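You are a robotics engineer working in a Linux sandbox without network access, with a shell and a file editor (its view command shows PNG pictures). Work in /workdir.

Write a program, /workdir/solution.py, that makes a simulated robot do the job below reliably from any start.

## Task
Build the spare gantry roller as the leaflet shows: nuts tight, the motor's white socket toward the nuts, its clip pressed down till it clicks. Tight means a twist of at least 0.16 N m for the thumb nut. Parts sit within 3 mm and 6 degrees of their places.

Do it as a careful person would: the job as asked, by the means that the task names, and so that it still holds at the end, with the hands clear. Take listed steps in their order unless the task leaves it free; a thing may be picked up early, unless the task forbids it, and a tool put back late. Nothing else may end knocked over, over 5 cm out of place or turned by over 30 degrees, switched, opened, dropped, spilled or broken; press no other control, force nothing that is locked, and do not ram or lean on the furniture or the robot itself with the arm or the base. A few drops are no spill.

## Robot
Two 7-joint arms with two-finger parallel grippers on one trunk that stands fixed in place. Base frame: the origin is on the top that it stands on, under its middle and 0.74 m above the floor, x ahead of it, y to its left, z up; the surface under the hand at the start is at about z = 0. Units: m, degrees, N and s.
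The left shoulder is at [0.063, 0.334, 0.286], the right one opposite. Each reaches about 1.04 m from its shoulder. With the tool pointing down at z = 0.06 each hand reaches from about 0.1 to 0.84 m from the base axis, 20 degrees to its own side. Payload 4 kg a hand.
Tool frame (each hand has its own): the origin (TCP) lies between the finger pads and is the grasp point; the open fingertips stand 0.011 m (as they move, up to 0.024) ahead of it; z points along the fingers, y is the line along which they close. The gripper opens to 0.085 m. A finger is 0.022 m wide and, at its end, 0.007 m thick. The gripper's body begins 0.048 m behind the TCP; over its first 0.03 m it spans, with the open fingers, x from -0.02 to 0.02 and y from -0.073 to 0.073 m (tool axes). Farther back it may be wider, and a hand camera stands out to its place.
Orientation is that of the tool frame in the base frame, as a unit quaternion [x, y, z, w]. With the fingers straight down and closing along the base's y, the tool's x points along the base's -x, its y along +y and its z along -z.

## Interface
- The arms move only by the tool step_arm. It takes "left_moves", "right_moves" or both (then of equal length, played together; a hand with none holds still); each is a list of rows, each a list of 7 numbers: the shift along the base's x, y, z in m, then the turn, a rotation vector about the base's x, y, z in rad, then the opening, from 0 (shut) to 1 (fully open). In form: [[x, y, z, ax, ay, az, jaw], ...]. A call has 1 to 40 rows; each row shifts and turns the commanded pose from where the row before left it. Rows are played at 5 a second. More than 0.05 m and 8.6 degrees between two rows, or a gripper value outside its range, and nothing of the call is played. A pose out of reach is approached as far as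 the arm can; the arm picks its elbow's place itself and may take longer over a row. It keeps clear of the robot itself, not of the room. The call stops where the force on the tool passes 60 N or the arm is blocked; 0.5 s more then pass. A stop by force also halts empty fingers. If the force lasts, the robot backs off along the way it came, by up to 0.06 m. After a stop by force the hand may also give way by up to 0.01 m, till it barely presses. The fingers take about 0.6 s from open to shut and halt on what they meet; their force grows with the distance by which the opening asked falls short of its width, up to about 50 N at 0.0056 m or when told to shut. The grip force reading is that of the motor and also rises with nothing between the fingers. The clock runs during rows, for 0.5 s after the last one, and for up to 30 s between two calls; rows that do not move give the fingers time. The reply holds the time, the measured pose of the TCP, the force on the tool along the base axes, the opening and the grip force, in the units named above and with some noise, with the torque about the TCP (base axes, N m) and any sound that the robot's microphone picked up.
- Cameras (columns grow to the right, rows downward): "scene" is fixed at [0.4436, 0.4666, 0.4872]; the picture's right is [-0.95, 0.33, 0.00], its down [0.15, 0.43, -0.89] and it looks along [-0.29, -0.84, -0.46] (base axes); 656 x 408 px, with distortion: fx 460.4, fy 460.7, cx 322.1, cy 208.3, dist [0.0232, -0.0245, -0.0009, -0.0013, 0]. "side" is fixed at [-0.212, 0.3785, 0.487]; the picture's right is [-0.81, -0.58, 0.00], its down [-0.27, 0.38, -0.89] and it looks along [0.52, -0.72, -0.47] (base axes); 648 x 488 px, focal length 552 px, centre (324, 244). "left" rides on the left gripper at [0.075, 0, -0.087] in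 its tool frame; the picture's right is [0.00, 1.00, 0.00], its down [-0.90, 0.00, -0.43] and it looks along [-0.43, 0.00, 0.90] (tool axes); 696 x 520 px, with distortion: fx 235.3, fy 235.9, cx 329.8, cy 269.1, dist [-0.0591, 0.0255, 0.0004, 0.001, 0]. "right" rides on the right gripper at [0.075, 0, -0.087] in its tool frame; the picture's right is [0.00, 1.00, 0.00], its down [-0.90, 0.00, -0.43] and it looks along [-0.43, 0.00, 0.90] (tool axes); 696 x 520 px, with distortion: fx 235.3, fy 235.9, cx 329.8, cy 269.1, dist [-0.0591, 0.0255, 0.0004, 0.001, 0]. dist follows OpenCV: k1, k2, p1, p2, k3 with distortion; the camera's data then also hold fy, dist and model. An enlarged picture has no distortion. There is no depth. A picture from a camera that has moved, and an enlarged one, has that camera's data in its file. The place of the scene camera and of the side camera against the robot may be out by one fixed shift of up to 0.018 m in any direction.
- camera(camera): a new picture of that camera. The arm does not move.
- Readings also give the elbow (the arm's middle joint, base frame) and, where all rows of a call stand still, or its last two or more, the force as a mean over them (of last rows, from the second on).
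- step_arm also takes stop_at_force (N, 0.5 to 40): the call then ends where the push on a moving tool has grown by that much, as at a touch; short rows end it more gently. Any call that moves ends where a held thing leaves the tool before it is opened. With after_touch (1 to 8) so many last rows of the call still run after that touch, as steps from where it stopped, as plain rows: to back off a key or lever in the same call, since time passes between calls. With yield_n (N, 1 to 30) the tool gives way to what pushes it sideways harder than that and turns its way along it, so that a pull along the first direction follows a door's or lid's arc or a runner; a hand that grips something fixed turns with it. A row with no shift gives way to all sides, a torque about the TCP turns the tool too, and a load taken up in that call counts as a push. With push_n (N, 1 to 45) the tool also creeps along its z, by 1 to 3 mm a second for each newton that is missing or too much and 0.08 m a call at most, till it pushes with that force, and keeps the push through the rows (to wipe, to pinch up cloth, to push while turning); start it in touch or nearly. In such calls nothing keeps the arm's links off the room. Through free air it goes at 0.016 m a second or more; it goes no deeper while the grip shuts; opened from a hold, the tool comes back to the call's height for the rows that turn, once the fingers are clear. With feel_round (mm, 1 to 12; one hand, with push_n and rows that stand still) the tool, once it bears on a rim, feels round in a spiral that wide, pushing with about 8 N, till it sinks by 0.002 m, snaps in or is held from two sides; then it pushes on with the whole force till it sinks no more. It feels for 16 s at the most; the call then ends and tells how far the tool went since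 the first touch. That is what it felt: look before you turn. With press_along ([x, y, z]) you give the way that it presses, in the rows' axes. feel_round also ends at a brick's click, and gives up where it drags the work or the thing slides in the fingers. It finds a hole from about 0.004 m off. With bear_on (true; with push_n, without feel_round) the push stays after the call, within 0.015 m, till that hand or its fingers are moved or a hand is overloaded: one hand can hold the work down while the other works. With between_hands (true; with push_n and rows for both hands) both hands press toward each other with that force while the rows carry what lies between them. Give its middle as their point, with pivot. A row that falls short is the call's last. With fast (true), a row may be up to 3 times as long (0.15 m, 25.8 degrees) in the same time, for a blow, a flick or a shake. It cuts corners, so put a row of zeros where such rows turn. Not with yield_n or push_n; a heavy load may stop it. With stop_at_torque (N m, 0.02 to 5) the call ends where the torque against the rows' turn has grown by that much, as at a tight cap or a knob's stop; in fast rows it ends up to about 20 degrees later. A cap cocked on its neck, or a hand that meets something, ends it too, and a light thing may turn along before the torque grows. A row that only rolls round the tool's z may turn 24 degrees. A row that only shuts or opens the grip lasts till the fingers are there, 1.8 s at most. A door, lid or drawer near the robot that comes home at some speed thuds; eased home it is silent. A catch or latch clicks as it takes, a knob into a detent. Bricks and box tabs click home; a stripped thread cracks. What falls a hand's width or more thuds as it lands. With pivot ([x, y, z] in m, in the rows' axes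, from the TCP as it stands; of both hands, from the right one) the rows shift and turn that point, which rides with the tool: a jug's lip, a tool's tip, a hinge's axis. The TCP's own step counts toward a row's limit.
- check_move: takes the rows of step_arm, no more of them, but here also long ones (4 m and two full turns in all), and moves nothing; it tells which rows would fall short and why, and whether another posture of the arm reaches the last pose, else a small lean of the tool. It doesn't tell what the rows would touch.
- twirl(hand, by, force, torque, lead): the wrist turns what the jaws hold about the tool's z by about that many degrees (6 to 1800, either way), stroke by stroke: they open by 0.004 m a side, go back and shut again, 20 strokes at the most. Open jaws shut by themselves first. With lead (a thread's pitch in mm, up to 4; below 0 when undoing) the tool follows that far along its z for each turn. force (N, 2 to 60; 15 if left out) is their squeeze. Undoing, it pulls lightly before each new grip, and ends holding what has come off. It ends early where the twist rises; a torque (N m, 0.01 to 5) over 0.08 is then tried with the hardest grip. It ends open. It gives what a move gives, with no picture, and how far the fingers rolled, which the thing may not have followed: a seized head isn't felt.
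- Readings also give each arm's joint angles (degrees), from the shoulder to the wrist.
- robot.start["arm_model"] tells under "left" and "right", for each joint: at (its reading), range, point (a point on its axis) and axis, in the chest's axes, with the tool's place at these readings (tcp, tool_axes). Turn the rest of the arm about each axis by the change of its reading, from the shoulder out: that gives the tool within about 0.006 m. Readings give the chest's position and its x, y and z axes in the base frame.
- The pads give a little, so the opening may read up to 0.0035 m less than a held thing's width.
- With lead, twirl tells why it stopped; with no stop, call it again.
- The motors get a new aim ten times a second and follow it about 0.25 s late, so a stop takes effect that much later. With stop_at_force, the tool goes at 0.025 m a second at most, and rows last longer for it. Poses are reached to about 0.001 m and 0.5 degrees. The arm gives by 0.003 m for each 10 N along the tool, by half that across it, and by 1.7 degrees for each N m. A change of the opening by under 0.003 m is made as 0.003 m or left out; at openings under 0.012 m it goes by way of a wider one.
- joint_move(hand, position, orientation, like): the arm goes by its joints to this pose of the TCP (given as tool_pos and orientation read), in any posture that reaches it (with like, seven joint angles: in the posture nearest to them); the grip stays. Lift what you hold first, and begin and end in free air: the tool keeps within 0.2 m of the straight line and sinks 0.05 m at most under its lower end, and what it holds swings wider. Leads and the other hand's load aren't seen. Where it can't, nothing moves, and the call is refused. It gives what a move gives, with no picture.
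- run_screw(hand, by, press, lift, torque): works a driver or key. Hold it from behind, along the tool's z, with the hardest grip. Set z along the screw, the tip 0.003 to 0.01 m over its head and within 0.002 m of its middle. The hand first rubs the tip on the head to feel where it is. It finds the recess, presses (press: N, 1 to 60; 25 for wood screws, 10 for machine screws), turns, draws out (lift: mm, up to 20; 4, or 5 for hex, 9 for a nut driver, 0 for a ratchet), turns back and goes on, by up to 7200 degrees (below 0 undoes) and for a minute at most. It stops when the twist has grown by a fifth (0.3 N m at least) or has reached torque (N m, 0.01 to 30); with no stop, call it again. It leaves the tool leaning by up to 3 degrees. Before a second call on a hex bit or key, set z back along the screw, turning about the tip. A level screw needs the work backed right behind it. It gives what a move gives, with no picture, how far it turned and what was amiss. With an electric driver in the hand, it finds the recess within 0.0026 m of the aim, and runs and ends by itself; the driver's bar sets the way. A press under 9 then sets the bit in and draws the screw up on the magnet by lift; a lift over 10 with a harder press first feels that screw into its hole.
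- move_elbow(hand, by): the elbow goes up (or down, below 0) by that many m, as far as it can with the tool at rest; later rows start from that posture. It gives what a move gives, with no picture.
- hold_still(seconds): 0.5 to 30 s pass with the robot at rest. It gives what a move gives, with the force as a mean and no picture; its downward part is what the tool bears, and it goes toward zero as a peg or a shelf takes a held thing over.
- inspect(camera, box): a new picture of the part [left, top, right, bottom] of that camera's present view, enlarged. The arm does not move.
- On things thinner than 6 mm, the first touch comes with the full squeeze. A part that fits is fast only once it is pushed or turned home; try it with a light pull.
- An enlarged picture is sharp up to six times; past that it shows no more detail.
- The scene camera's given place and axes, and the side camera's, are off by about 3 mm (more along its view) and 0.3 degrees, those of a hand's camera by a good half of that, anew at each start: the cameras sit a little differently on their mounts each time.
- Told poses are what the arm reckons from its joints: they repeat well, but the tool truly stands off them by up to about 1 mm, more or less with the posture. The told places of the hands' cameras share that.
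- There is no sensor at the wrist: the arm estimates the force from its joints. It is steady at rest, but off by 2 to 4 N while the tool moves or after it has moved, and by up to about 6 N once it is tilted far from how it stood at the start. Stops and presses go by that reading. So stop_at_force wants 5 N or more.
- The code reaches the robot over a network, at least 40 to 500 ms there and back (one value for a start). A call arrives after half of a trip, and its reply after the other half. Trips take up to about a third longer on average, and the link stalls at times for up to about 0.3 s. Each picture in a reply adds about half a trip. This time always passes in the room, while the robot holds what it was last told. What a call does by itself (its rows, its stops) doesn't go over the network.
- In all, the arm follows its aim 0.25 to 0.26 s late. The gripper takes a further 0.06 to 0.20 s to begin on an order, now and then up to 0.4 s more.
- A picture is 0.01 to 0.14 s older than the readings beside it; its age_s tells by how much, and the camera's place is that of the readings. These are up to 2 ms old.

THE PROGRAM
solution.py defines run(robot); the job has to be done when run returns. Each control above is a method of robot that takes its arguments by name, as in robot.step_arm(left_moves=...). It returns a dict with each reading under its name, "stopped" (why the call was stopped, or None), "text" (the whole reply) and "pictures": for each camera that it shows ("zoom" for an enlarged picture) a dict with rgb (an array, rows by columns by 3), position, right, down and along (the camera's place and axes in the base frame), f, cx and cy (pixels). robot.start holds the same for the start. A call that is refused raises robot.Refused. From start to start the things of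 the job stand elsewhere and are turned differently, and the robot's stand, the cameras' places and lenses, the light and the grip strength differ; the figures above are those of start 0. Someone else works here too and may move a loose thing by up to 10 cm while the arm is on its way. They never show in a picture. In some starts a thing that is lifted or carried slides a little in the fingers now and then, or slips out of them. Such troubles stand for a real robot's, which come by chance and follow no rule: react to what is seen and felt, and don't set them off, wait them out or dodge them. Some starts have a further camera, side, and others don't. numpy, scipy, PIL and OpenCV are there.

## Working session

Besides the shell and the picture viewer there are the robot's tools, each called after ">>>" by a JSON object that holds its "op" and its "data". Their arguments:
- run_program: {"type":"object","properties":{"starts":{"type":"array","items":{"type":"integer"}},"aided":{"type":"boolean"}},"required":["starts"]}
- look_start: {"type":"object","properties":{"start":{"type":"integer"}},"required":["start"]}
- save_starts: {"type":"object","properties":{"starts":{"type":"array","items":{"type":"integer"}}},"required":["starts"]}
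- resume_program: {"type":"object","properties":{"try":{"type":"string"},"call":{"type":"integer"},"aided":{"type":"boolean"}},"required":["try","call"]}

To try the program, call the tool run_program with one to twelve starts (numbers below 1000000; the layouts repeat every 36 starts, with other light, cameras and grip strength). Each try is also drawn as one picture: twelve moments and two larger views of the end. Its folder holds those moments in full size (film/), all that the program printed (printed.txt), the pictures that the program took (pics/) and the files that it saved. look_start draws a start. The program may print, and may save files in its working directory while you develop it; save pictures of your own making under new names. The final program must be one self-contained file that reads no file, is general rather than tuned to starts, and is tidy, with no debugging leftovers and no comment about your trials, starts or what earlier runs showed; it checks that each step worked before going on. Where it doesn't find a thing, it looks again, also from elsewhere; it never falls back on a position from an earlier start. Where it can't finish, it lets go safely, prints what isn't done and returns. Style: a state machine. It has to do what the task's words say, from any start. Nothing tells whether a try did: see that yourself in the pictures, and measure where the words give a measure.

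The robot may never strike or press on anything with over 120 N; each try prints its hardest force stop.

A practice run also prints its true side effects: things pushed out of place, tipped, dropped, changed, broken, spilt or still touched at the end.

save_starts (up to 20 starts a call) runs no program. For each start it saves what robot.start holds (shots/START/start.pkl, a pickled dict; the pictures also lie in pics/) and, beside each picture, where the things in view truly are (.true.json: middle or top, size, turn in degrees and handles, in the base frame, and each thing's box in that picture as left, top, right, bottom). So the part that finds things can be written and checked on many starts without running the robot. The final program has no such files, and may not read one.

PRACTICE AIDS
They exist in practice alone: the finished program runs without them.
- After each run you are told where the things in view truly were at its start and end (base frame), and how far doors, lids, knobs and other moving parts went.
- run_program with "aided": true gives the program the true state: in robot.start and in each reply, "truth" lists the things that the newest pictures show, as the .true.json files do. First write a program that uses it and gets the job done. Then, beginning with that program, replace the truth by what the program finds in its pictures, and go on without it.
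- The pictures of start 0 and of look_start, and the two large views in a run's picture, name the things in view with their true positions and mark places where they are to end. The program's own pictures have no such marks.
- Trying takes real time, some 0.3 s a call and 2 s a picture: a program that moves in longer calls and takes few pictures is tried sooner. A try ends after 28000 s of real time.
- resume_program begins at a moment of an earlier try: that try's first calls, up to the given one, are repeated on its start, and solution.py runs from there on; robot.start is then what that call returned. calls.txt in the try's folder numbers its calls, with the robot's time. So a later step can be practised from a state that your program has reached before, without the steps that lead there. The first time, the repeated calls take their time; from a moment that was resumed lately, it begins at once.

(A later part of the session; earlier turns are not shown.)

```bash
cd /workdir; cat src/a_geometry.py src/b_shapes.py src/c_vision.py
```

```text
"""Builds the spare gantry roller on its jig.

The parts are found by fitting their known shapes to the hand cameras' pictures.
A small planner picks the hand, the grip and the arm's posture, and a state
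machine takes every part through finding, picking, seating and checking.
Poses are 4 x 4 matrices in metres; the drawings of the parts are in millimetres.
"""
import contextlib
import copy
import functools
import itertools
import re
from dataclasses import dataclass, replace

import cv2
import numpy as np
from scipy import ndimage
from scipy.optimize import least_squares
from scipy.spatial import ConvexHull, cKDTree
from scipy.spatial.transform import Rotation

MM = 0.001
DEG = np.pi / 180
HANDS = ("left", "right")


# ---------------------------------------------------------------- geometry

def norm(vectors):
    return np.linalg.norm(vectors, axis=-1)


def unit(vectors):
    return vectors / (norm(vectors)[..., None] + 1e-12)


def frame(axes=np.eye(3), place=(0, 0, 0)):
    pose = np.eye(4)
    pose[:3, :3], pose[:3, 3] = axes, place
    return pose


def shift(x=0.0, y=0.0, z=0.0):
    return frame(place=(x, y, z))


def turn(axis, degrees):
    return frame(Rotation.from_euler(axis, degrees, degrees=True).as_matrix())


def inverse(pose):
    return frame(pose[:3, :3].T, -pose[:3, :3].T @ pose[:3, 3])


def carry(pose, points):
    return np.asarray(points) @ pose[:3, :3].T + pose[:3, 3]


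def nudged(pose, step):
    """The pose shifted by step[:3] and turned about its own origin by step[3:]."""
    return frame(Rotation.from_rotvec(step[3:]).as_matrix() @ pose[:3, :3], pose[:3, 3] + step[:3])


def step_between(start, end):
    spin = Rotation.from_matrix(end[:3, :3] @ start[:3, :3].T).as_rotvec()
    return np.r_[end[:3, 3] - start[:3, 3], spin]


def spin_to(pose, like):
    """The turn about the pose's own z, in degrees, that brings its x nearest to the other pose's."""
    return np.arctan2(like[:3, 0] @ pose[:3, 1], like[:3, 0] @ pose[:3, 0]) / DEG


def despun(pose, like):
    return pose @ turn("z", spin_to(pose, like))


def circle(radius, x=0.0, y=0.0, count=64):
    angles = np.arange(count) * 2 * np.pi / count
    return np.c_[x + radius * np.cos(angles), y + radius * np.sin(angles)]


def rectangle(x0, x1, y0, y1):
    return np.array([(x1, y0), (x1, y1), (x0, y1), (x0, y0)], float)


def octagon(half, cut):
    far = half - cut
    return np.array([(half, -far), (half, far), (far, half), (-far, half),
                     (-half, far), (-half, -far), (-far, -half), (far, -half)])


def rounded(corners, radii, count=8):
    """A convex, anticlockwise polygon with its corners rounded off."""
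    corners = np.asarray(corners, float)
    outward = unit(np.roll(corners, -1, 0) - corners)[:, ::-1] * (1, -1)
    arcs = []
    for corner, radius, before, after in zip(corners, radii, np.roll(outward, 1, 0), outward):
        middle = corner - radius * (before + after) / (1 + before @ after)
        angles = np.arctan2(before[1], before[0]) + np.linspace(0, np.arccos(before @ after), count)
        arcs.append(middle + radius * np.c_[np.cos(angles), np.sin(angles)])
    return np.vstack(arcs)


def raised(outline, z):
    return np.c_[outline, np.full(len(outline), z)]


class Solid:
    """A convex body, kept as its corners and the planes that bound it."""

    def __init__(self, corners, planes=None):
        self.corners = np.asarray(corners, float)
        if planes is None:
            planes = np.unique(ConvexHull(self.corners).equations.round(6), axis=0)
        self.planes = planes
        self.middle = (self.corners.min(0) + self.corners.max(0)) / 2
        self.radius = norm(self.corners - self.middle).max()

    def moved(self, pose):
        return Solid(carry(pose, self.corners), self.planes @ inverse(pose))

    def distance(self, points):
        return (points @ self.planes[:, :3].T + self.planes[:, 3]).max(-1)

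    def blocks(self, points, eye, inset):
        """Which of the sight lines from the eye to the points pass through the body."""
        near = points @ self.planes[:, :3].T + self.planes[:, 3] + inset
        far = self.planes[:, :3] @ eye + self.planes[:, 3] + inset
        crossing = near / np.where(near == far, 1e-12, near - far)
        enters = np.where(near > 0, np.where(far > 0, np.inf, crossing), 0).max(1)
        return enters < np.where(far > 0, crossing, 1).min(1)


def prism(outline, z0, z1):
    """The solid over a convex outline; all in millimetres."""
    return Solid(np.vstack([raised(outline, z0), raised(outline, z1)]) * MM)


def box(x0, x1, y0, y1, z0, z1):
    return prism(rectangle(x0, x1, y0, y1), z0, z1)


def hidden(points, eye, solids, inset=-MM):
    result = np.zeros(len(points), bool)
    sights = unit(points - eye)
    for solid in solids:
        offset = solid.middle - eye
        close = offset @ offset - (sights @ offset) ** 2 < (solid.radius + abs(inset)) ** 2
        close = np.flatnonzero(close & ~result)
        if len(close):
            result[close] = solid.blocks(points[close], eye, inset)
    return result


def distance_to(solids, points, cap):
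    """Distance from each point to the nearest solid, at most cap."""
    result = np.full(len(points), float(cap))
    for solid in solids:
        close = np.flatnonzero(((points - solid.middle) ** 2).sum(1) < (solid.radius + cap) ** 2)
        if len(close):
            result[close] = np.minimum(result[close], solid.distance(points[close]))
    return result


# ---------------------------------------------------------------- drawings of the parts

GREY, BLUE, ORANGE, DARK, WOOD, TABLE = range(6)
UP, DOWN, OUT, IN = (0, 1), (0, -1), (1, 0), (-1, 0)


def mirrors_bench(pose, faces, sights):
    return (2 * (faces * sights).sum(-1, keepdims=True) * faces - sights) @ pose[2, :3] < 0


class Shape:
    """A thing as a camera sees it: edges, coloured patches and convex solids.

    An edge sample lies between two faces. It counts in full where just one of
    them is turned to the camera, and by its crease weight where both are.
    The faces of a shiny thing hardly show where they mirror the bench.
    """

    def __init__(self, name, pitch, shiny=False):
        self.name, self.pitch, self.shiny = name, pitch, shiny
        self.rims = np.zeros((0, 13))
        self.patches = np.zeros((0, 7))
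        self.barrels, self.solids = [], []

    def _add(self, points, tangents, face, other_face, crease):
        columns = [np.broadcast_to(c, points.shape) for c in (points * MM, tangents, face, other_face)]
        self.rims = np.vstack([self.rims, np.c_[np.hstack(columns), np.full(len(points), crease)]])

    def line(self, start, end, face, other_face=None, crease=1.0):
        start, end = np.array(start, float), np.array(end, float)
        count = max(2, int(norm(end - start) / self.pitch))
        points = start + np.outer((np.arange(count) + 0.5) / count, end - start)
        self._add(points, unit(end - start), face, face if other_face is None else other_face, crease)

    def loop(self, outline, z, face, other_face=None, crease=1.0):
        """A closed edge at height z; the faces' normals are (outward, upward) pairs."""
        sides = np.roll(outline, -1, 0) - outline
        walked = np.r_[0, np.cumsum(norm(sides))]
        count = max(10, int(walked[-1] / self.pitch))
        at = (np.arange(count) + 0.5) * walked[-1] / count
        side = np.searchsorted(walked, at) - 1
        along = unit(sides)[side]
        points = outline[side] + along * (at - walked[side])[:, None]
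        faces = [raised(along[:, ::-1] * (out, -out), up) for out, up in (face, other_face or face)]
        self._add(raised(points, z), raised(along, 0), *faces, crease)

    def block(self, outline, z0, z1, top=0.5, bottom=0.5, uprights=None):
        """A prism; top, bottom and uprights are crease weights, None for no such edges."""
        self.solids.append(prism(outline[::max(1, len(outline) // 16)], z0, z1))
        for z, face, crease in ((z1, UP, top), (z0, DOWN, bottom)):
            if crease is not None:
                self.loop(outline, z, face, OUT, crease)
        if uprights is not None:
            outward = raised(unit(np.roll(outline, -1, 0) - outline)[:, ::-1] * (1, -1), 0)
            for corner, before, after in zip(outline, np.roll(outward, 1, 0), outward):
                self.line((*corner, z0), (*corner, z1), before, after, uprights)

    def barrel(self, radius, z0, z1, x=0.0, y=0.0):
        """A cylinder's two flanks, which wander with the viewpoint."""
        heights = np.linspace(z0, z1, max(3, int((z1 - z0) / self.pitch))) * MM
        self.barrels.append((np.array([x, y]) * MM, radius * MM, heights))

    def paint(self, colour, points, face):
        points = np.asarray(points, float) * MM
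        self.patches = np.vstack([self.patches, np.c_[points, np.broadcast_to(face, points.shape),
                                                     np.full(len(points), colour)]])

    def placed(self, pose):
        return [solid.moved(pose) for solid in self.solids]

    def edges(self, pose, eye, blockers=()):
        """Points, tangents and weights of the edges that the eye sees, in the shape's frame."""
        own_eye = carry(inverse(pose), eye)
        sights = unit(own_eye - self.rims[:, :3])
        faces = np.stack([self.rims[:, 6:9], self.rims[:, 9:12]])
        facing = (faces * sights).sum(2) > 0.05
        weights = np.choose(facing.sum(0), [0.0, 1.0, self.rims[:, 12]])
        if self.shiny:
            weights *= np.where((facing & ~mirrors_bench(pose, faces, sights)).any(0), 1, 0.2)
        rows = [np.c_[self.rims[:, :6], weights]]
        for middle, radius, heights in self.barrels:
            offset = own_eye[:2] - middle
            if norm(offset) > 0.15 * norm(own_eye):
                bearing, spread = np.arctan2(offset[1], offset[0]), np.arccos(radius / norm(offset))
                for angle in (bearing - spread, bearing + spread):
                    x, y = middle + radius * np.array([np.cos(angle), np.sin(angle)])
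                    rows.append([(x, y, z, 0, 0, 1, 0.4 if self.shiny else 1) for z in heights])
        rows = np.vstack(rows)
        rows = rows[rows[:, 6] > 0]
        rows = rows[self._in_sight(rows[:, :3], pose, eye, blockers)]
        return rows[:, :3], rows[:, 3:6], rows[:, 6]

    def colours(self, pose, eye, blockers=()):
        sights = unit(carry(inverse(pose), eye) - self.patches[:, :3])
        faces = self.patches[:, 3:6]
        rows = self.patches[((faces * sights).sum(1) > 0.3) & ~(self.shiny & mirrors_bench(pose, faces, sights))]
        rows = rows[self._in_sight(rows[:, :3], pose, eye, blockers)]
        return rows[:, :3], rows[:, 6].astype(int)

    def _in_sight(self, points, pose, eye, blockers):
        free = ~hidden(points, carry(inverse(pose), eye), self.solids, 0.9 * MM)
        return free & ~hidden(carry(pose, points), eye, blockers, -0.3 * MM)


BOLTS = ((0, 42), (0, -42), (-51.5, 0))
PINS = ((26.27, 14), (26.27, -14))
BOLT_TIP, PIN_TIP = 65.6, 49.8
SEAT_X, PLATE_TOP, CLIP_TOP = 47.25, 58.1, 52.3


def draw_board(shape):
    """Origin on the bench between the two side bolts, x toward the motor's end."""
    shape.block(rounded(rectangle(-81.7, 86.3, -85, 85), [12.2] * 4), 0, 12, top=0.7, bottom=0.2)
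    shape.paint(WOOD, [(x, y, 12) for x in (-65, -35, 0, 35, 70) for y in (-73, 73)], (0, 0, 1))
    shape.paint(WOOD, [(x, y, 12) for x in (-65, 72) for y in (-47, 47)], (0, 0, 1))
    return shape


def draw_base(shape):
    """The black plate with the bolts and pins, which lies on the board with a little play."""
    corners = [(73.87, -28.14), (73.87, 28.14), (-2.64, 62.34), (-79.08, 0), (-2.64, -62.34)]
    shape.block(rounded(corners, [6.8, 6.8, 18.06, 17.5, 18.06]), 11.6, 14.9, top=0)
    for x, y in BOLTS:
        shape.solids.append(prism(circle(4, x, y, 8), 15, BOLT_TIP))
        shape.loop(circle(3, x, y), BOLT_TIP, UP)
        shape.barrel(4, 48, 63, x, y)
    for x, y in PINS:
        shape.solids += [prism(circle(5, x, y, 8), 15, 30), prism(circle(2.4, x, y, 8), 30, PIN_TIP)]
        shape.barrel(2.4, 42, 48, x, y)
    shape.paint(DARK, [(x, y, 15) for x in (-25, 0, 45, 62) for y in (-20, 0, 20)], (0, 0, 1))
    return shape


def draw_leaflet():
    """Origin in the middle of the lower edge; only the foot's edges and colours are drawn."""
    leaflet = Shape("leaflet", 5)
    slope = np.array([0.5, 0, 0.866])
    ends = np.array([(0, 210, 1), (0, -210, 1)])
    leaflet.line(*ends, (0, 0, 1))
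    for end in ends:
        leaflet.line(end, end + 50 * slope, (0, 0, 1))
    leaflet.solids.append(Solid(np.vstack([ends, ends + 318 * slope, ends + (190, 0, 0)]) * MM))
    leaflet.paint(GREY, [(7, y, 12) for y in np.linspace(-200, 200, 15)], (0, 0, 1))
    leaflet.paint(TABLE, [(-10, y, 0) for y in np.linspace(-200, 200, 11)], (0, 0, 1))
    leaflet.paint(TABLE, [(x, y, 0) for x in (0, 5) for y in (-222, 222)], (0, 0, 1))
    return leaflet


def draw_both_ends(shape, half_height, rims, patches):
    """Rims as (radius, depth, face, other face, crease) and patches as (colour, radius)."""
    for side in (1, -1):
        for radius, depth, face, other, crease in rims:
            shape.loop(circle(radius), side * (half_height - depth),
                       (face[0], side * face[1]), (other[0], side * other[1]), crease)
        for colour, radius in patches:
            shape.paint(colour, raised(circle(radius, count=10), side * half_height), (0, 0, side))


BEVEL, COUNTERSINK = (0.7, 0.7), (-0.7, 0.7)


def draw_spacer():
    spacer = Shape("spacer", 1.2)
    spacer.solids.append(prism(circle(8, count=12), -5, 5))
    draw_both_ends(spacer, 5, [(8.01, 0.73, BEVEL, OUT, 0.4), (7.3, 0, UP, BEVEL, 0.3),
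                               (4.83, 0, UP, COUNTERSINK, 0.4), (4.1, 0.73, COUNTERSINK, IN, 0.8)], [(GREY, 6.2)])
    spacer.barrel(8, -3.5, 3.5)
    for face in raised(circle(1, count=8), 0):
        spacer.paint(GREY, [8 * face], face)
    return spacer


def draw_idler():
    idler = Shape("idler", 1.2, shiny=True)
    idler.solids += [prism(circle(radius, count=12), z0, z1) for radius, z0, z1 in ((9, 4, 6), (6.5, -6, 6), (9, -6, -4))]
    draw_both_ends(idler, 6, [(9.02, 0, UP, OUT, 0.7), (9.02, 1.2, DOWN, OUT, 0.4), (4.68, 0, UP, UP, 0.6),
                              (4.07, 0, UP, UP, 0.6), (2.5, 0, UP, IN, 1.5)], [(GREY, 7), (GREY, 3.4)])
    idler.barrel(6.4, -4, 4)
    for face in raised(circle(1, count=16), 0):
        idler.paint(GREY, [6.4 * face + (0, 0, z) for z in (-3, 0, 3)], face)
    return idler


def draw_wheel():
    wheel = Shape("wheel", 2)
    wheel.solids += [prism(circle(radius, count=16), z0, z1)
                     for radius, z0, z1 in ((17, 4.5, 7), (13, -7, 7), (17, -7, -4.5))]
    draw_both_ends(wheel, 7, [(17, 0.81, BEVEL, OUT, 0.3), (16.35, 0, UP, BEVEL, 0.2), (10.5, 0, UP, UP, 1),
                              (9.25, 0.64, UP, UP, 1), (5.97, 0.47, UP, UP, 0.7)], [(ORANGE, 13), (ORANGE, 15), (DARK, 7.5)])
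< truncated lines 355-420 >
... -7, 0) for y in (-9, 9)], (0, 0, 1))
    motor.paint(GREY, [(-26.5, y, z) for y in (-7, 0, 7) for z in (36.9, 44.1)], (-1, 0, 0))
    for face, across in zip(raised(circle(1, count=4), 0), raised(np.roll(circle(1, count=4), 1, 0), 0)):
        motor.paint(DARK, [21 * face + k * across + (0, 0, z) for k in (-12, 12) for z in (5, 24, 43)], face)
        motor.paint(GREY, [7 * face + (0, 0, -14)], face)
    for y in (-8, 8):
        motor.paint(GREY, [(-24, y, z) for z in (38, 40.5, 43)], (0, np.sign(y), 0))
    return motor


def draw_clip():
    """Origin between the tips of the legs, z toward the bridge, y from leg to leg."""
    clip = Shape("clip", 2)
    outer, inner, top, under, half = 24.65, 21.72, CLIP_TOP, 48.7, 9.82
    clip.solids += [box(-half, half, inner, outer, 0, top), box(-half, half, -outer, -inner, 0, top),
                    box(-half, half, -outer, outer, under, top)]
    for x, side in itertools.product((1, -1), repeat=2):
        flank = (x, 0, 0)
        clip.line((x * half, side * outer, 3), (x * half, side * outer, top - 3), flank, (0, side, 0), 0.4)
        clip.line((x * half, side * inner, 3), (x * half, side * inner, under - 3), flank, (0, -side, 0), 0.4)
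        clip.line((x * half, side, top), (x * half, side * (outer - 3), top), flank, (0, 0, 1), 0.4)
        clip.line((x * half, 0, under), (x * half, side * 19, under), flank, (0, 0, -1), 0.4)
        clip.paint(BLUE, [(x * half, side * 23.2, z) for z in (6, 18, 30, 42)] + [(x * half, side * 10, 50.2)], flank)
        clip.paint(BLUE, [(x * 5, side * outer, z) for z in (10, 40)], (0, side, 0))
        clip.paint(BLUE, [(x * 5, side * inner, z) for z in (10, 30)], (0, -side, 0))
        clip.paint(BLUE, [(x * 5, side * y, top) for y in (6, 18)], (0, 0, 1))
        bevel = (0, side * 0.7, 0.7)
        clip.line((x, side * outer, top - 2.2), (x * 9, side * outer, top - 2.2), (0, side, 0), bevel, 0.3)
        clip.line((x, side * (outer - 2.2), top), (x * 9, side * (outer - 2.2), top), (0, 0, 1), bevel, 0.6)
        clip.line((x, side * 23.2, 0), (x * 9, side * 23.2, 0), (0, side, 0.1), (0, -side, 0.1))
    return clip


BOARD, BASE = draw_board(Shape("board", 4)), draw_base(Shape("base", 3))
JIG, LEAFLET = draw_base(draw_board(Shape("jig", 4))), draw_leaflet()
SPACER, IDLER, WHEEL, NUT = draw_spacer(), draw_idler(), draw_wheel(), draw_nut()
PLATE, MOTOR, CLIP = draw_plate(), draw_motor(), draw_clip()


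# ---------------------------------------------------------------- seeing

def sample(image, pixels):
    """The image at an array of (column, row) places, which count from the picture's corner."""
    flat = (pixels.reshape(-1, 2) - 0.5).astype(np.float32)
    padded = np.pad(flat, ((0, -len(flat) % 512), (0, 0))).reshape(-1, 512, 2)
    values = cv2.remap(image, padded, None, cv2.INTER_LINEAR, borderMode=cv2.BORDER_REPLICATE)
    return values.reshape(-1, *image.shape[2:])[:len(flat)].reshape(*pixels.shape[:-1], *image.shape[2:])


def tints(rgb):
    """Warmth, greenness and brightness, all as logarithms."""
    red, green, blue = np.moveaxis(np.log(np.asarray(rgb, np.float32) + 6), -1, 0)
    return np.stack([red - blue, 2 * green - red - blue, (red + green + blue) / 3], -1)


def bench_tint(rgb):
    """The commonest brown of a picture that shows much of the bench."""
    values = tints(cv2.GaussianBlur(rgb, (0, 0), 1.5)[::3, ::3]).reshape(-1, 3)
    brown = values[(values[:, 0] > 0.33) & (values[:, 0] < 1.0) & (values[:, 2] > 3.6)]
    return np.median(brown if len(brown) > 100 else values, axis=0)


def likeness(tint):
    """How well each tint, taken relative to the bench's, matches each of the named colours."""
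    def over(value, limit, width):
        return np.clip(0.5 + (value - limit) / width, 0, 1)

    warm, green, level = np.moveaxis(tint, -1, 0)
    neutral = over(warm, -0.88, 0.15) * over(-warm, 0.28, 0.15)
    return np.stack([
        neutral * over(level, -0.45, 0.4),
        over(-warm, 0.82, 0.2) * over(level, -1.1, 0.4),
        over(warm, 0.25, 0.2),
        np.maximum(over(-level, 0.8, 0.4), neutral * over(-level, -0.1, 0.4)),
        over(warm, -0.4, 0.15) * over(-warm, 0.05, 0.1) * over(level, 0.1, 0.3),
        over(-abs(warm), -0.21, 0.1) * over(-abs(green), -0.17, 0.1) * over(level, -1.3, 0.4),
    ], -1).astype(np.float32)


class View:
    """One picture, with its camera and with the solids that may hide things from it."""

    def __init__(self, picture, bench=None, blockers=()):
        self.rgb = picture["rgb"]
        axes = np.array([picture[name] for name in ("right", "down", "along")]).T
        self.pose = frame(Rotation.from_matrix(axes).as_matrix(), picture["position"])
        self.focal = np.array([picture["f"], picture.get("fy", picture["f"])])
        self.centre = np.array([picture["cx"], picture["cy"]])
        self.lens = np.array(picture.get("dist", np.zeros(5)), float)
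        self.size = np.array(self.rgb.shape[1::-1])
        self.bench = bench_tint(self.rgb) if bench is None else bench
        self.blockers = list(blockers)
        self.tones = {}

    @property
    def eye(self):
        return self.pose[:3, 3]

    def project(self, points):
        local = (points - self.eye) @ self.pose[:3, :3]
        flat = local[..., :2] / np.maximum(local[..., 2:], 1e-4)
        if self.lens.any():
            k1, k2, p1, p2, k3 = self.lens
            square = np.minimum((flat ** 2).sum(-1, keepdims=True), 4)
            radial = 1 + square * (k1 + square * (k2 + square * k3))
            skew = 2 * np.clip(flat @ (p2, p1), -0.1, 0.1)[..., None]
            flat = flat * (radial + skew) + square * (p2, p1)
        return flat * self.focal + self.centre

    def inside(self, pixels, margin=2):
        return ((pixels > margin) & (pixels < self.size - margin)).all(-1)

    def pixel_size(self, point):
        return max((point - self.eye) @ self.pose[:3, 2], 0.02) / self.focal[0]

    def tone(self, blur):
        """The picture's square root, blurred by about so many pixels, and its slope noise."""
        level = int(np.clip(round(2 * np.log2(blur)), -1, 8))
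        if level not in self.tones:
            image = cv2.GaussianBlur(np.sqrt(self.rgb.astype(np.float32)), (0, 0), 2 ** (level / 2))
            noise = np.median(norm(image[::4, 2::4] - image[::4, :-2:4])) / 2
            self.tones[level] = image, noise + 0.02 / 2 ** (level / 2)
        return self.tones[level]

    def colours_at(self, pixels, blur):
        return likeness(tints(sample(self.tone(blur)[0], pixels) ** 2) - self.bench)

    def match(self, points, tangents, reach):
        """Looks across each edge sample for the picture's edge: place, normal and trust."""
        pixels = self.project(points)
        along = unit(self.project(points + 1e-4 * tangents) - pixels)
        across = along[:, ::-1] * (1, -1)
        reach = max(reach / self.pixel_size(points.mean(0)), 1.2)
        stride = max(0.5, reach / 6)
        image, noise = self.tone(1.5 * stride)
        offsets = np.arange(-11, 12) * stride
        lanes = np.array([-2, 0, 2]) * stride
        strips = sample(image, pixels[:, None, None] + offsets[:, None] * across[:, None, None]
                        + lanes[:, None, None] * along[:, None, None])
        profile = strips.mean(1)
        slope = norm(profile[:, 2:] - profile[:, :-2]) / (2 * stride)
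        askew = norm(strips[:, 2] - strips[:, 0])[:, 2:-2] / (4 * stride)
        before, peak, after = slope[:, :-2], slope[:, 1:-1], slope[:, 2:]
        trust = peak ** 2 / (peak ** 2 + 6 * askew ** 2 + (3 * noise) ** 2) * (peak >= before) * (peak > after)
        merit = trust * peak ** 0.4 * np.exp(-0.5 * (offsets[2:-2] / reach) ** 2)
        best = np.arange(len(points)), merit.argmax(1)
        bend = np.minimum(before[best] - 2 * peak[best] + after[best], -1e-9)
        offset = offsets[2:-2][best[1]] + stride * np.clip((before[best] - after[best]) / (2 * bend), -0.5, 0.5)
        return pixels + offset[:, None] * across, across, trust[best]

    def chart(self, xs, ys, height, blockers):
        """The picture laid flat on a level plane, as layers of edge direction and of colour."""
        grain = xs[1] - xs[0]
        points = np.stack(np.broadcast_arrays(xs[:, None], ys[None, :], height), -1)
        pixels = self.project(points)
        seen = self.inside(pixels)
        if not seen.any():
            return None
        blur = 0.55 * grain / self.pixel_size(points[seen].mean(0))
        image = sample(self.tone(blur)[0], pixels)
        seen[seen] = ~hidden(points[seen], self.eye, blockers)
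        slope_x, slope_y = np.gradient(image, axis=(0, 1))
        xx, yy, xy = (cv2.GaussianBlur((a * b).sum(-1), (0, 0), 0.7)
                      for a, b in ((slope_x, slope_x), (slope_y, slope_y), (slope_x, slope_y)))
        strength = xx + yy + 0.3 ** 2
        colours = np.moveaxis(likeness(tints(image ** 2) - self.bench), -1, 0)
        return np.concatenate([[(yy - xx) / strength, -2 * xy / strength], colours]) * seen


def search(views, shape, poses, reach, grain, blockers=(), count=1):
    """Slides the shape over level planes, in each of the poses, by up to reach in x and y.

    Returns the best few (score, pose) pairs that lie apart from each other.
    """
    middle = poses[0][:3, 3]
    body = np.vstack([solid.corners for solid in shape.solids])
    height = np.percentile(carry(poses[0], shape.rims[:, :3])[:, 2], 75)
    spans = np.ceil(np.broadcast_to(reach, 2) / grain).astype(int)
    rim = int((1.3 * norm(body).max() + max(norm(pose[:2, 3] - middle[:2]) for pose in poses)) / grain) + 2
    xs, ys = (centre + np.arange(-span - rim, span + rim + 1) * grain for centre, span in zip(middle, spans))
    rows, columns = 2 * spans + 1
    scores = np.zeros((len(poses), rows, columns), np.float32)
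    for view in views:
        layers = view.chart(xs, ys, height, [*view.blockers, *blockers])
        if layers is None:
            continue

        def cells(points):
            flat = view.eye + (points - view.eye) * ((height - view.eye[2]) / (points[:, 2:] - view.eye[2]))
            return (flat[:, :2] - middle[:2]) / grain + rim

        for pose, score in zip(poses, scores):
            points, tangents, weights = shape.edges(pose, view.eye)
            thin = slice(None, None, max(1, len(points) // 90))
            points, tangents, weights = carry(pose, points[thin]), tangents[thin] @ pose[:3, :3].T, weights[thin]
            places = cells(points)
            along = cells(points + 1e-4 * tangents) - places
            angles = 2 * np.arctan2(along[:, 1], along[:, 0])
            spots, colours = shape.colours(pose, view.eye)
            weights = 0.65 * weights / max(weights.sum(), 1)
            terms = [*zip(itertools.repeat(0), places, weights * np.cos(angles)),
                     *zip(itertools.repeat(1), places, weights * np.sin(angles)),
                     *zip(2 + colours, cells(carry(pose, spots)), itertools.repeat(0.35 / max(len(spots), 1)))]
            for layer, (row, column), weight in terms:
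                row, column = int(round(row)), int(round(column))
                if 0 <= row <= 2 * rim and 0 <= column <= 2 * rim:
                    score += np.float32(weight) * layers[layer, row:row + rows, column:column + columns]
    best, which = scores.max(0) / len(views), scores.argmax(0)
    apart = int(0.5 * norm(body).max() / grain) + 1
    found = []
    for _ in range(count):
        row, column = np.unravel_index(best.argmax(), best.shape)
        offset = (np.array([row, column]) - spans) * grain
        found.append((float(best[row, column]), shift(*offset) @ poses[which[row, column]]))
        best[max(row - apart, 0):row + apart + 1, max(column - apart, 0):column + apart + 1] = -1
    return found


@dataclass
class Fit:
    pose: np.ndarray
    support: float = 0.0    # share of the expected edges that the pictures show
    colour: float = 0.0     # share of the patches that have the expected colour
    seen: float = 0.0       # share of the thing's edges that lie in plain view

    @property
    def score(self):
        return self.support * (0.4 + 0.6 * self.colour) * min(1.0, 0.4 + self.seen)


def leeway(sideways, vertical, tilt, yaw):
    """How far a fit may be expected to move a pose, from millimetres and degrees."""
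    return np.array([sideways * MM, sideways * MM, vertical * MM, tilt * DEG, tilt * DEG, yaw * DEG])


def fit(views, shape, guess, slack, reaches, blockers=()):
    """Pulls the shape's edges onto the pictures' edges, within ever smaller reaches (mm)."""
    pose, matches, seen = guess, [], 0.0
    for reach in np.array(reaches) * MM:
        matches, seen = [], 0.0
        for view in views:
            points, tangents, weights = shape.edges(pose, view.eye)
            world = carry(pose, points)
            keep = view.inside(view.project(world), 4)
            keep &= ~hidden(world, view.eye, [*view.blockers, *blockers], -0.3 * MM)
            if keep.sum() >= 8:
                seen = max(seen, weights[keep].sum() / weights.sum())
                matches.append((view, points[keep], weights[keep],
                                *view.match(world[keep], tangents[keep] @ pose[:3, :3].T, reach)))
        for _ in range(3):
            stiffness = np.diag(slack ** -2.0)
            pull = stiffness @ step_between(pose, guess)
            for view, points, weights, places, across, trust in matches:
                world = carry(pose, points)
                pixels = view.project(world)
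                size = view.pixel_size(pose[:3, 3])
                gaps = ((places - pixels) * across).sum(1) * size
                slopes = ((view.project(world + 1e-5 * np.eye(3)[:, None]) - pixels) * across).sum(2).T * size / 1e-5
                slopes = np.c_[slopes, np.cross(world - pose[:3, 3], slopes)]
                spread = max(reach / 3, size / 2)
                firmness = weights * trust / (spread ** 2 + gaps ** 2) * min(1, 60 / len(points))
                stiffness += slopes.T @ (slopes * firmness[:, None])
                pull += slopes.T @ (firmness * gaps)
            pose = nudged(pose, np.linalg.solve(stiffness, pull))
    if not matches:
        return Fit(guess)
    shown, expected, colours = 0.0, 0.0, []
    for view, points, weights, places, across, trust in matches:
        size = view.pixel_size(pose[:3, 3])
        gaps = ((places - view.project(carry(pose, points))) * across).sum(1) * size
        shown += (weights * trust * np.exp(-0.5 * (gaps / np.hypot(0.25 * MM, 0.6 * size)) ** 2)).sum()
        expected += weights.sum()
        spots, wanted = shape.colours(pose, view.eye, [*view.blockers, *blockers])
        pixels = view.project(carry(pose, spots))
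        keep = view.inside(pixels)
        if keep.any():
            colours += list(view.colours_at(pixels[keep], 0.5 * MM / size)[np.arange(keep.sum()), wanted[keep]])
    return Fit(pose, shown / expected, np.mean(colours) if colours else 0.5, seen)
```

```bash
cd /workdir; sed -n 185,262p src/b_shapes.py; cat src/f_bench.py
```

```text
def draw_wheel():
    wheel = Shape("wheel", 2)
    wheel.solids += [prism(circle(radius, count=16), z0, z1)
                     for radius, z0, z1 in ((17, 4.5, 7), (13, -7, 7), (17, -7, -4.5))]
    draw_both_ends(wheel, 7, [(17, 0.81, BEVEL, OUT, 0.3), (16.35, 0, UP, BEVEL, 0.2), (10.5, 0, UP, UP, 1),
                              (9.25, 0.64, UP, UP, 1), (5.97, 0.47, UP, UP, 0.7)], [(ORANGE, 13), (ORANGE, 15), (DARK, 7.5)])
    for face in raised(circle(1, count=8), 0):
        wheel.paint(ORANGE, [14 * face], face)
    return wheel


def draw_nut():
    """The knob with its ten lobes is at +z, the narrow boss at -z."""
    nut = Shape("nut", 1.2)
    nut.solids += [prism(circle(14, count=16), -2.7, 8), prism(circle(8.7, count=12), -9, -2.7)]
    lobes = circle(13.82 - 0.68 * np.cos(np.arange(120) * np.pi / 6), count=120)
    nut.loop(lobes, 7.5, UP, OUT, 0.1)
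    nut.loop(lobes, -2.7, DOWN, OUT, 0.3)
    nut.loop(circle(6.93), 9, UP)
    nut.loop(circle(4.43), 9, UP, COUNTERSINK, 0.7)
    nut.loop(circle(3.72), 8.2, COUNTERSINK, IN, 0.3)
    nut.loop(circle(8.7), -9, DOWN, OUT, 0.4)
    nut.loop(circle(3.5), -9, DOWN, IN)
    nut.barrel(14.3, -1.5, 6.5)
    nut.barrel(8.7, -8.5, -4)
    nut.paint(ORANGE, raised(circle(5.7, count=10), 9), (0, 0, 1))
    nut.paint(BLUE, raised(circle(10, count=12), 9), (0, 0, 1))
    nut.paint(BLUE, np.vstack([raised(circle(11.5, count=12), -3), raised(circle(6.3, count=8), -9)]), (0, 0, -1))
    for face in raised(circle(1, count=12), 0):
        nut.paint(BLUE, [13.8 * face + (0, 0, 3), 8.7 * face - (0, 0, 6)], face)
    return nut


def draw_plate():
    """Origin on the top face, between the side holes; axes as on the jig."""
    plate = Shape("plate", 3)
    corners = [(73.45, -27.8), (73.45, 27.8), (-2.7, 61.76), (-78.4, 0), (-2.7, -61.76)]
    plate.block(rounded(corners, [6.7, 6.7, 17.05, 16.8, 17.05]), -8.2, 0, top=0.4, bottom=0.4)
    for x, y in BOLTS:
        plate.loop(circle(4.48, x, y), 0, UP, UP, 1.5)
    plate.loop(circle(11.6, SEAT_X, 0), 0, UP, UP, 0.7)
    plate.loop(rounded(rectangle(SEAT_X - 24.6, SEAT_X + 24.6, -28.55, 28.55), [3] * 4), 9, UP, OUT, 0.6)
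    for side in (1, -1):
        near, far = sorted(SEAT_X + side * np.array([21.45, 24.6]))
        plate.solids.append(box(near, far, -28.5, 28.5, -2, 9))
        plate.solids.append(box(SEAT_X - 24.6, SEAT_X + 24.6, *sorted((side * 25.2, side * 28.5)), -2, 9))
        plate.line((SEAT_X + side * 21.45, -20, 9), (SEAT_X + side * 21.45, 20, 9), (0, 0, 1), crease=0.6)
        plate.line((SEAT_X - 9, side * 25.2, 9), (SEAT_X + 9, side * 25.2, 9), (0, 0, 1), crease=0.6)
    plate.solids.append(box(-27, 14.5, -4, 4, -2, 14))
    plate.paint(GREY, [(x, side * y, 0) for side in (1, -1) for x, y in
                       ((-62, 2), (-42, 14), (-25, 28), (-20, 14), (0, 16), (-10, 44), (0, 30), (13, 44), (30, 38))], (0, 0, 1))
    return plate


def draw_motor():
    """Origin in the middle of the front face, z toward the back, the socket on the -x side."""
    motor = Shape("motor", 2.5)
    motor.block(octagon(21, 3.9), 0, 8.3, top=None, bottom=0.1, uprights=0)
    motor.block(octagon(20.85, 6.2), 8.3, 39, top=None, bottom=None, uprights=0)
    motor.block(octagon(21, 3.9), 39, 47.3, top=0.1, bottom=None, uprights=0)
    motor.solids += [prism(circle(7.9, count=10), -28, 0), box(-26.5, -20, -8, 8, 36.2, 44.8)]
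    motor.barrel(7.9, -24, -11)
    for x, y in itertools.product((15.5, -15.5), repeat=2):
        motor.loop(circle(2.9, x, y), 47.8, UP)
    motor.loop(rectangle(5.5, 18.1, -11.6, 11.6), 47.9, UP)
    for y in (-8, 8):
        motor.line((-26.5, y, 37), (-26.5, y, 44), (-1, 0, 0), (0, np.sign(y), 0), 0.4)
        motor.line((-26, y, 44.8), (-21.5, y, 44.8), (0, 0, 1), (0, np.sign(y), 0), 0.4)
    for z, face in ((36.2, -1), (44.8, 1)):
        motor.line((-26.5, -7, z), (-26.5, 7, z), (-1, 0, 0), (0, 0, face), 0.4)
    motor.paint(GREY, [(-24, y, 44.8) for y in (-5, 0, 5)] + [(16, y, 48) for y in (-9, 0, 9)], (0, 0, 1))
    motor.paint(DARK, [(x, y, 48) for x in (-15, -7, 0) for y in (-9, 9)], (0, 0, 1))
    motor.paint(GREY, [(-26.5, y, z) for y in (-7, 0, 7) for z in (36.9, 44.1)], (-1, 0, 0))
    for face, across in zip(raised(circle(1, count=4), 0), raised(np.roll(circle(1, count=4), 1, 0), 0)):
        motor.paint(DARK, [21 * face + k * across + (0, 0, z) for k in (-12, 12) for z in (5, 24, 43)], face)
        motor.paint(GREY, [7 * face + (0, 0, -14)], face)
    for y in (-8, 8):


# ---------------------------------------------------------------- finding things on the bench

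STOCK = {PLATE: 1, MOTOR: 1, CLIP: 1, WHEEL: 3, NUT: 3, IDLER: 2, SPACER: 6}
ROUND = (WHEEL, NUT, IDLER, SPACER)
WORK_AREA = np.array([(-0.34, -0.6), (0.38, 0.54)])     # in the jig's frame
ON_SIDE = turn("y", -90)
ON_HEAD = turn("x", 180)
RESTS = {
    PLATE: [shift(z=8.2 * MM)],
    MOTOR: [shift(z=28 * MM), shift(z=21 * MM) @ ON_SIDE @ turn("z", 180)],
    CLIP: [shift(z=9.9 * MM) @ ON_SIDE],
    WHEEL: [shift(z=7 * MM)],
    NUT: [shift(z=9 * MM)],
    IDLER: [shift(z=6 * MM)],
    SPACER: [shift(z=5 * MM)],
}
FALLEN = {
    PLATE: [],
    MOTOR: [shift(z=21 * MM) @ ON_SIDE @ turn("z", roll) for roll in (90, -90)] + [shift(z=48 * MM) @ ON_HEAD],
    CLIP: [np.eye(4)],
    WHEEL: [shift(z=17 * MM) @ ON_SIDE],
    NUT: [shift(z=13.6 * MM) @ ON_SIDE, shift(z=9 * MM) @ ON_HEAD],
    IDLER: [shift(z=8.4 * MM) @ ON_SIDE],
    SPACER: [shift(z=7.5 * MM) @ ON_SIDE],
}


def grid(low, high, spacing):
    xs, ys = (np.arange(a, b, spacing) for a, b in zip(low, high))
    return np.stack(np.broadcast_arrays(xs[:, None], ys[None, :], 0.0), -1)


def sees(view, points, blockers=()):
    result = view.inside(view.project(points)) & ((points - view.eye) @ view.pose[:3, 2] > 0)
    result[result] = ~hidden(points[result], view.eye, [*view.blockers, *blockers])
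    return result


def overlooks(view, points, blockers=()):
    """Which points the view sees steeply enough for parts to be recognised there."""
    return (norm((points - view.eye)[:, :2]) < 0.8 * view.eye[2]) & sees(view, points, blockers)


def bench_shows(view, points, blockers=()):
    """For each point: whether the view sees it, and whether bare bench shows behind it."""
    seen = sees(view, points, blockers)
    return seen, seen & (view.colours_at(view.project(points), 1)[..., TABLE] > 0.5)


def learn_bench(view, jig):
    """Takes the bench's tint from the stretch on either side of the jig."""
    cells = carry(jig, grid((-0.25, -0.5), (0.15, 0.5), 0.01)).reshape(-1, 3)
    cells = cells[sees(view, cells, JIG.placed(jig)[:1])]
    if len(cells) > 200:
        view.bench = np.median(tints(sample(view.tone(1)[0], view.project(cells)) ** 2), axis=0)


def find_jig(views):
    poses = [shift(0.35) @ turn("z", yaw) for yaw in range(-30, 31, 6)]
    fits = [fit([view], JIG, pose, leeway(10, 0.1, 0.1, 5), (8, 5, 3, 2))
            for _, pose in search(views, JIG, poses, (0.3, 0.7), 4 * MM, count=2) for view in views]
    best = max(fits, key=lambda found: found.score)
    return best.pose if best.score > 0.45 else None


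def find_leaflet(views, jig):
    """The leaflet's solid; if it does not show, one that covers all the space beyond the jig."""
    poses = [jig @ shift(0.22) @ turn("z", yaw) for yaw in range(-16, 17, 2)]
    score, pose = search(views, LEAFLET, poses, (0.12, 0.2), 4 * MM)[0]
    if score * len(views) < 0.6:
        return box(140, 460, -320, 320, 0, 290).moved(jig)
    return LEAFLET.placed(fit(views, LEAFLET, pose, leeway(4, 0.1, 0.1, 2), (6, 4, 3)).pose)[0]


def find_walls(views, jig):
    """Walls stand where the bench is seen to end, beyond the jig and to its right."""
    cells = grid((-0.3, -1.0), (0.9, 0.6), 0.006)
    bare = np.any([bench_shows(view, carry(jig, cells))[1] for view in views], axis=0)
    pieces, _ = ndimage.label(ndimage.binary_opening(bare, iterations=3))
    bench = cells[(pieces > 0) & (np.bincount(pieces.ravel())[pieces] > 250)] / MM
    far, right = bench[:, 0].max(initial=300), bench[:, 1].min(initial=-300)
    return [box(far, far + 500, -2000, 2000, 0, 2000).moved(jig), box(-1500, 1500, right - 500, right, 0, 2000).moved(jig)]


def map_clutter(views, room):
    """Points that fill whatever stands on the bench besides the known things."""
    cells = carry(room.jig, grid(*(WORK_AREA + [(0, 0), (0, 0.1)]), 0.004))
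    small = room.small_things()
    known = room.tall_things() + small

    def carve(points):
        seen, bare = np.any([bench_shows(view, points, known) for view in views], axis=0)
        return seen, ~bare

    def before_known_thing(view, points):
        behind = view.eye + (points - view.eye) * view.eye[2] / (view.eye[2] - points[:, 2:])
        return sees(view, points, known) & hidden(behind, view.eye, small, 2 * MM)

    seen, covered = carve(cells + (0, 0, 0.002))
    loose = distance_to(known + room.walls, cells.reshape(-1, 3) + (0, 0, 0.002), 0.01).reshape(seen.shape) > 0.003
    loose &= cells[..., 0] > -0.03
    footprint = ndimage.binary_opening(seen & covered & loose, np.ones((2, 2)))
    footprint = ndimage.binary_dilation(footprint, iterations=4, mask=covered & loose)
    column, points = cells[footprint], []
    for height in np.arange(0.002, 0.06, 0.005):
        column = column[carve(column + (0, 0, height))[1]]
        if height > 0.015:
            column = column[~np.any([before_known_thing(view, column + (0, 0, height)) for view in views], axis=0)]
        if not len(column):
            break
        points.append(column + (0, 0, height))
    return cKDTree(np.vstack(points)) if points else None


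def thinned(clutter, view):
    """The clutter without the points through which the view shows bare bench."""
    points = [] if clutter is None else clutter.data[~bench_shows(view, clutter.data)[1]]
    return cKDTree(points) if len(points) else None


def is_upright(pose):
    return abs(pose[2, 2]) > 0.8


def headings(shape, pose, step):
    """The turns about the vertical, so many degrees apart, that make a part look different."""
    if shape in ROUND and is_upright(pose):
        return np.arange(0, 36 if shape is NUT else 1, step)
    return np.arange(0, 360 if shape in (PLATE, MOTOR, CLIP, NUT) else 180, step)


def best_of(fits):
    return max(fits, key=lambda found: found.score)


def loose_fit(view, shape, pose, blockers, lifts, leans):
    """The best fit from starts at other heights along the line of sight, and at other leans."""
    sight = (pose[:3, 3] - view.eye) / (pose[2, 3] - view.eye[2])
    starts = [nudged(pose, np.r_[lift * MM * sight, lean * DEG, 0]) for lift in lifts for lean in leans]
    reaches = np.array([2, 1.3, 0.8, 0.5]) * shape.pitch
    best = best_of(fit([view], shape, start, leeway(8, 8, 8, 8), reaches, blockers) for start in starts)
    return fit([view], shape, best.pose, leeway(5, 5, 5, 5), (1.5, 1, 0.7), blockers)


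def pin_down(view, shape, guess, reach, blockers=()):
    """The best fit of a part that lies within reach of the guess, about as the guess has it."""
    grain = max(shape.pitch * MM / 3, view.pixel_size(guess[:3, 3]))
    if shape in ROUND and is_upright(guess):
        yaws = headings(shape, guess, 6)
    else:
        quarters = (0, 90, 180, 270) if shape is MOTOR and is_upright(guess) else (0,)
        yaws = [quarter + yaw for quarter in quarters for yaw in (-6, -3, 0, 3, 6)]
    poses = [nudged(guess, np.array([0, 0, 0, 0, 0, yaw * DEG])) for yaw in yaws]
    pose = search([view], shape, poses, reach, grain, blockers)[0][1]
    if shape is PLATE:
        return loose_fit(view, shape, pose, blockers, (0, 11), np.vstack([(0, 0), circle(10, count=5)]))
    return fit([view], shape, pose, leeway(3, 1.5, 0.6, 6), np.array([2, 1.2, 0.7]) * grain / MM, blockers)


def recognise(view, shapes, room, fallen=False, level=0.0):
    """The parts of these shapes that the view shows lying loose: on the bench, or at a level on the jig."""
    cells = carry(room.jig, grid((-0.09, -0.09), (0.1, 0.1), 0.02) if level else grid(*WORK_AREA, 0.02)).reshape(-1, 3)
    cells = cells[sees(view, cells + (0, 0, level))] + (0, 0, level)
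    if not len(cells):
        return []
    middle, reach = (cells.min(0) + cells.max(0)) / 2, np.ptp(cells[:, :2], axis=0) / 2 + 0.01
    blockers = [solid for part in room.parts if part.seated or part.shape not in shapes for solid in part.solids()]
    barred = room.tall_things() + room.walls + JIG.placed(room.jig) + blockers
    parts = []
    for shape in shapes:
        for rest in RESTS[shape] + FALLEN[shape] * fallen:
            poses = [shift(*middle) @ turn("z", yaw) @ rest for yaw in headings(shape, rest, 12)]
            grain = (1 if shape in ROUND else 2) * MM
            for score, pose in search([view], shape, poses, reach, grain, blockers, STOCK[shape] + 2):
                if score > 0.3 and distance_to(barred, pose[None, :3, 3], 0.01)[0] > 0:
                    found = pin_down(view, shape, pose, 4 * grain, blockers)
                    part = Part(shape, found.pose, found.score)
                    part.score -= 0.15 * sum(ghost.shape is shape and overlap(ghost, part) for ghost in room.ghosts)
                    if part.score > 0.4:
                        parts = merged(parts, part)
        if shape not in (IDLER, SPACER):
            blockers = blockers + [solid for part in parts if part.shape is shape for solid in part.solids()]
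    return parts


def overlap(part, other):
    middles = [np.mean([solid.middle for solid in each.solids()], axis=0) for each in (part, other)]
    reach = max(min(solid.radius for solid in each.shape.solids[:1]) for each in (part, other))
    return norm((middles[0] - middles[1])[:2]) < min(0.9 * reach, 0.03)


def merged(parts, new):
    """The list with the new sighting added, unless a better one stands in the same place."""
    rivals = [part for part in parts if overlap(part, new)]
    if any(part.seated or part.score >= new.score for part in rivals):
        return parts
    return [part for part in parts if part not in rivals] + [new]
```

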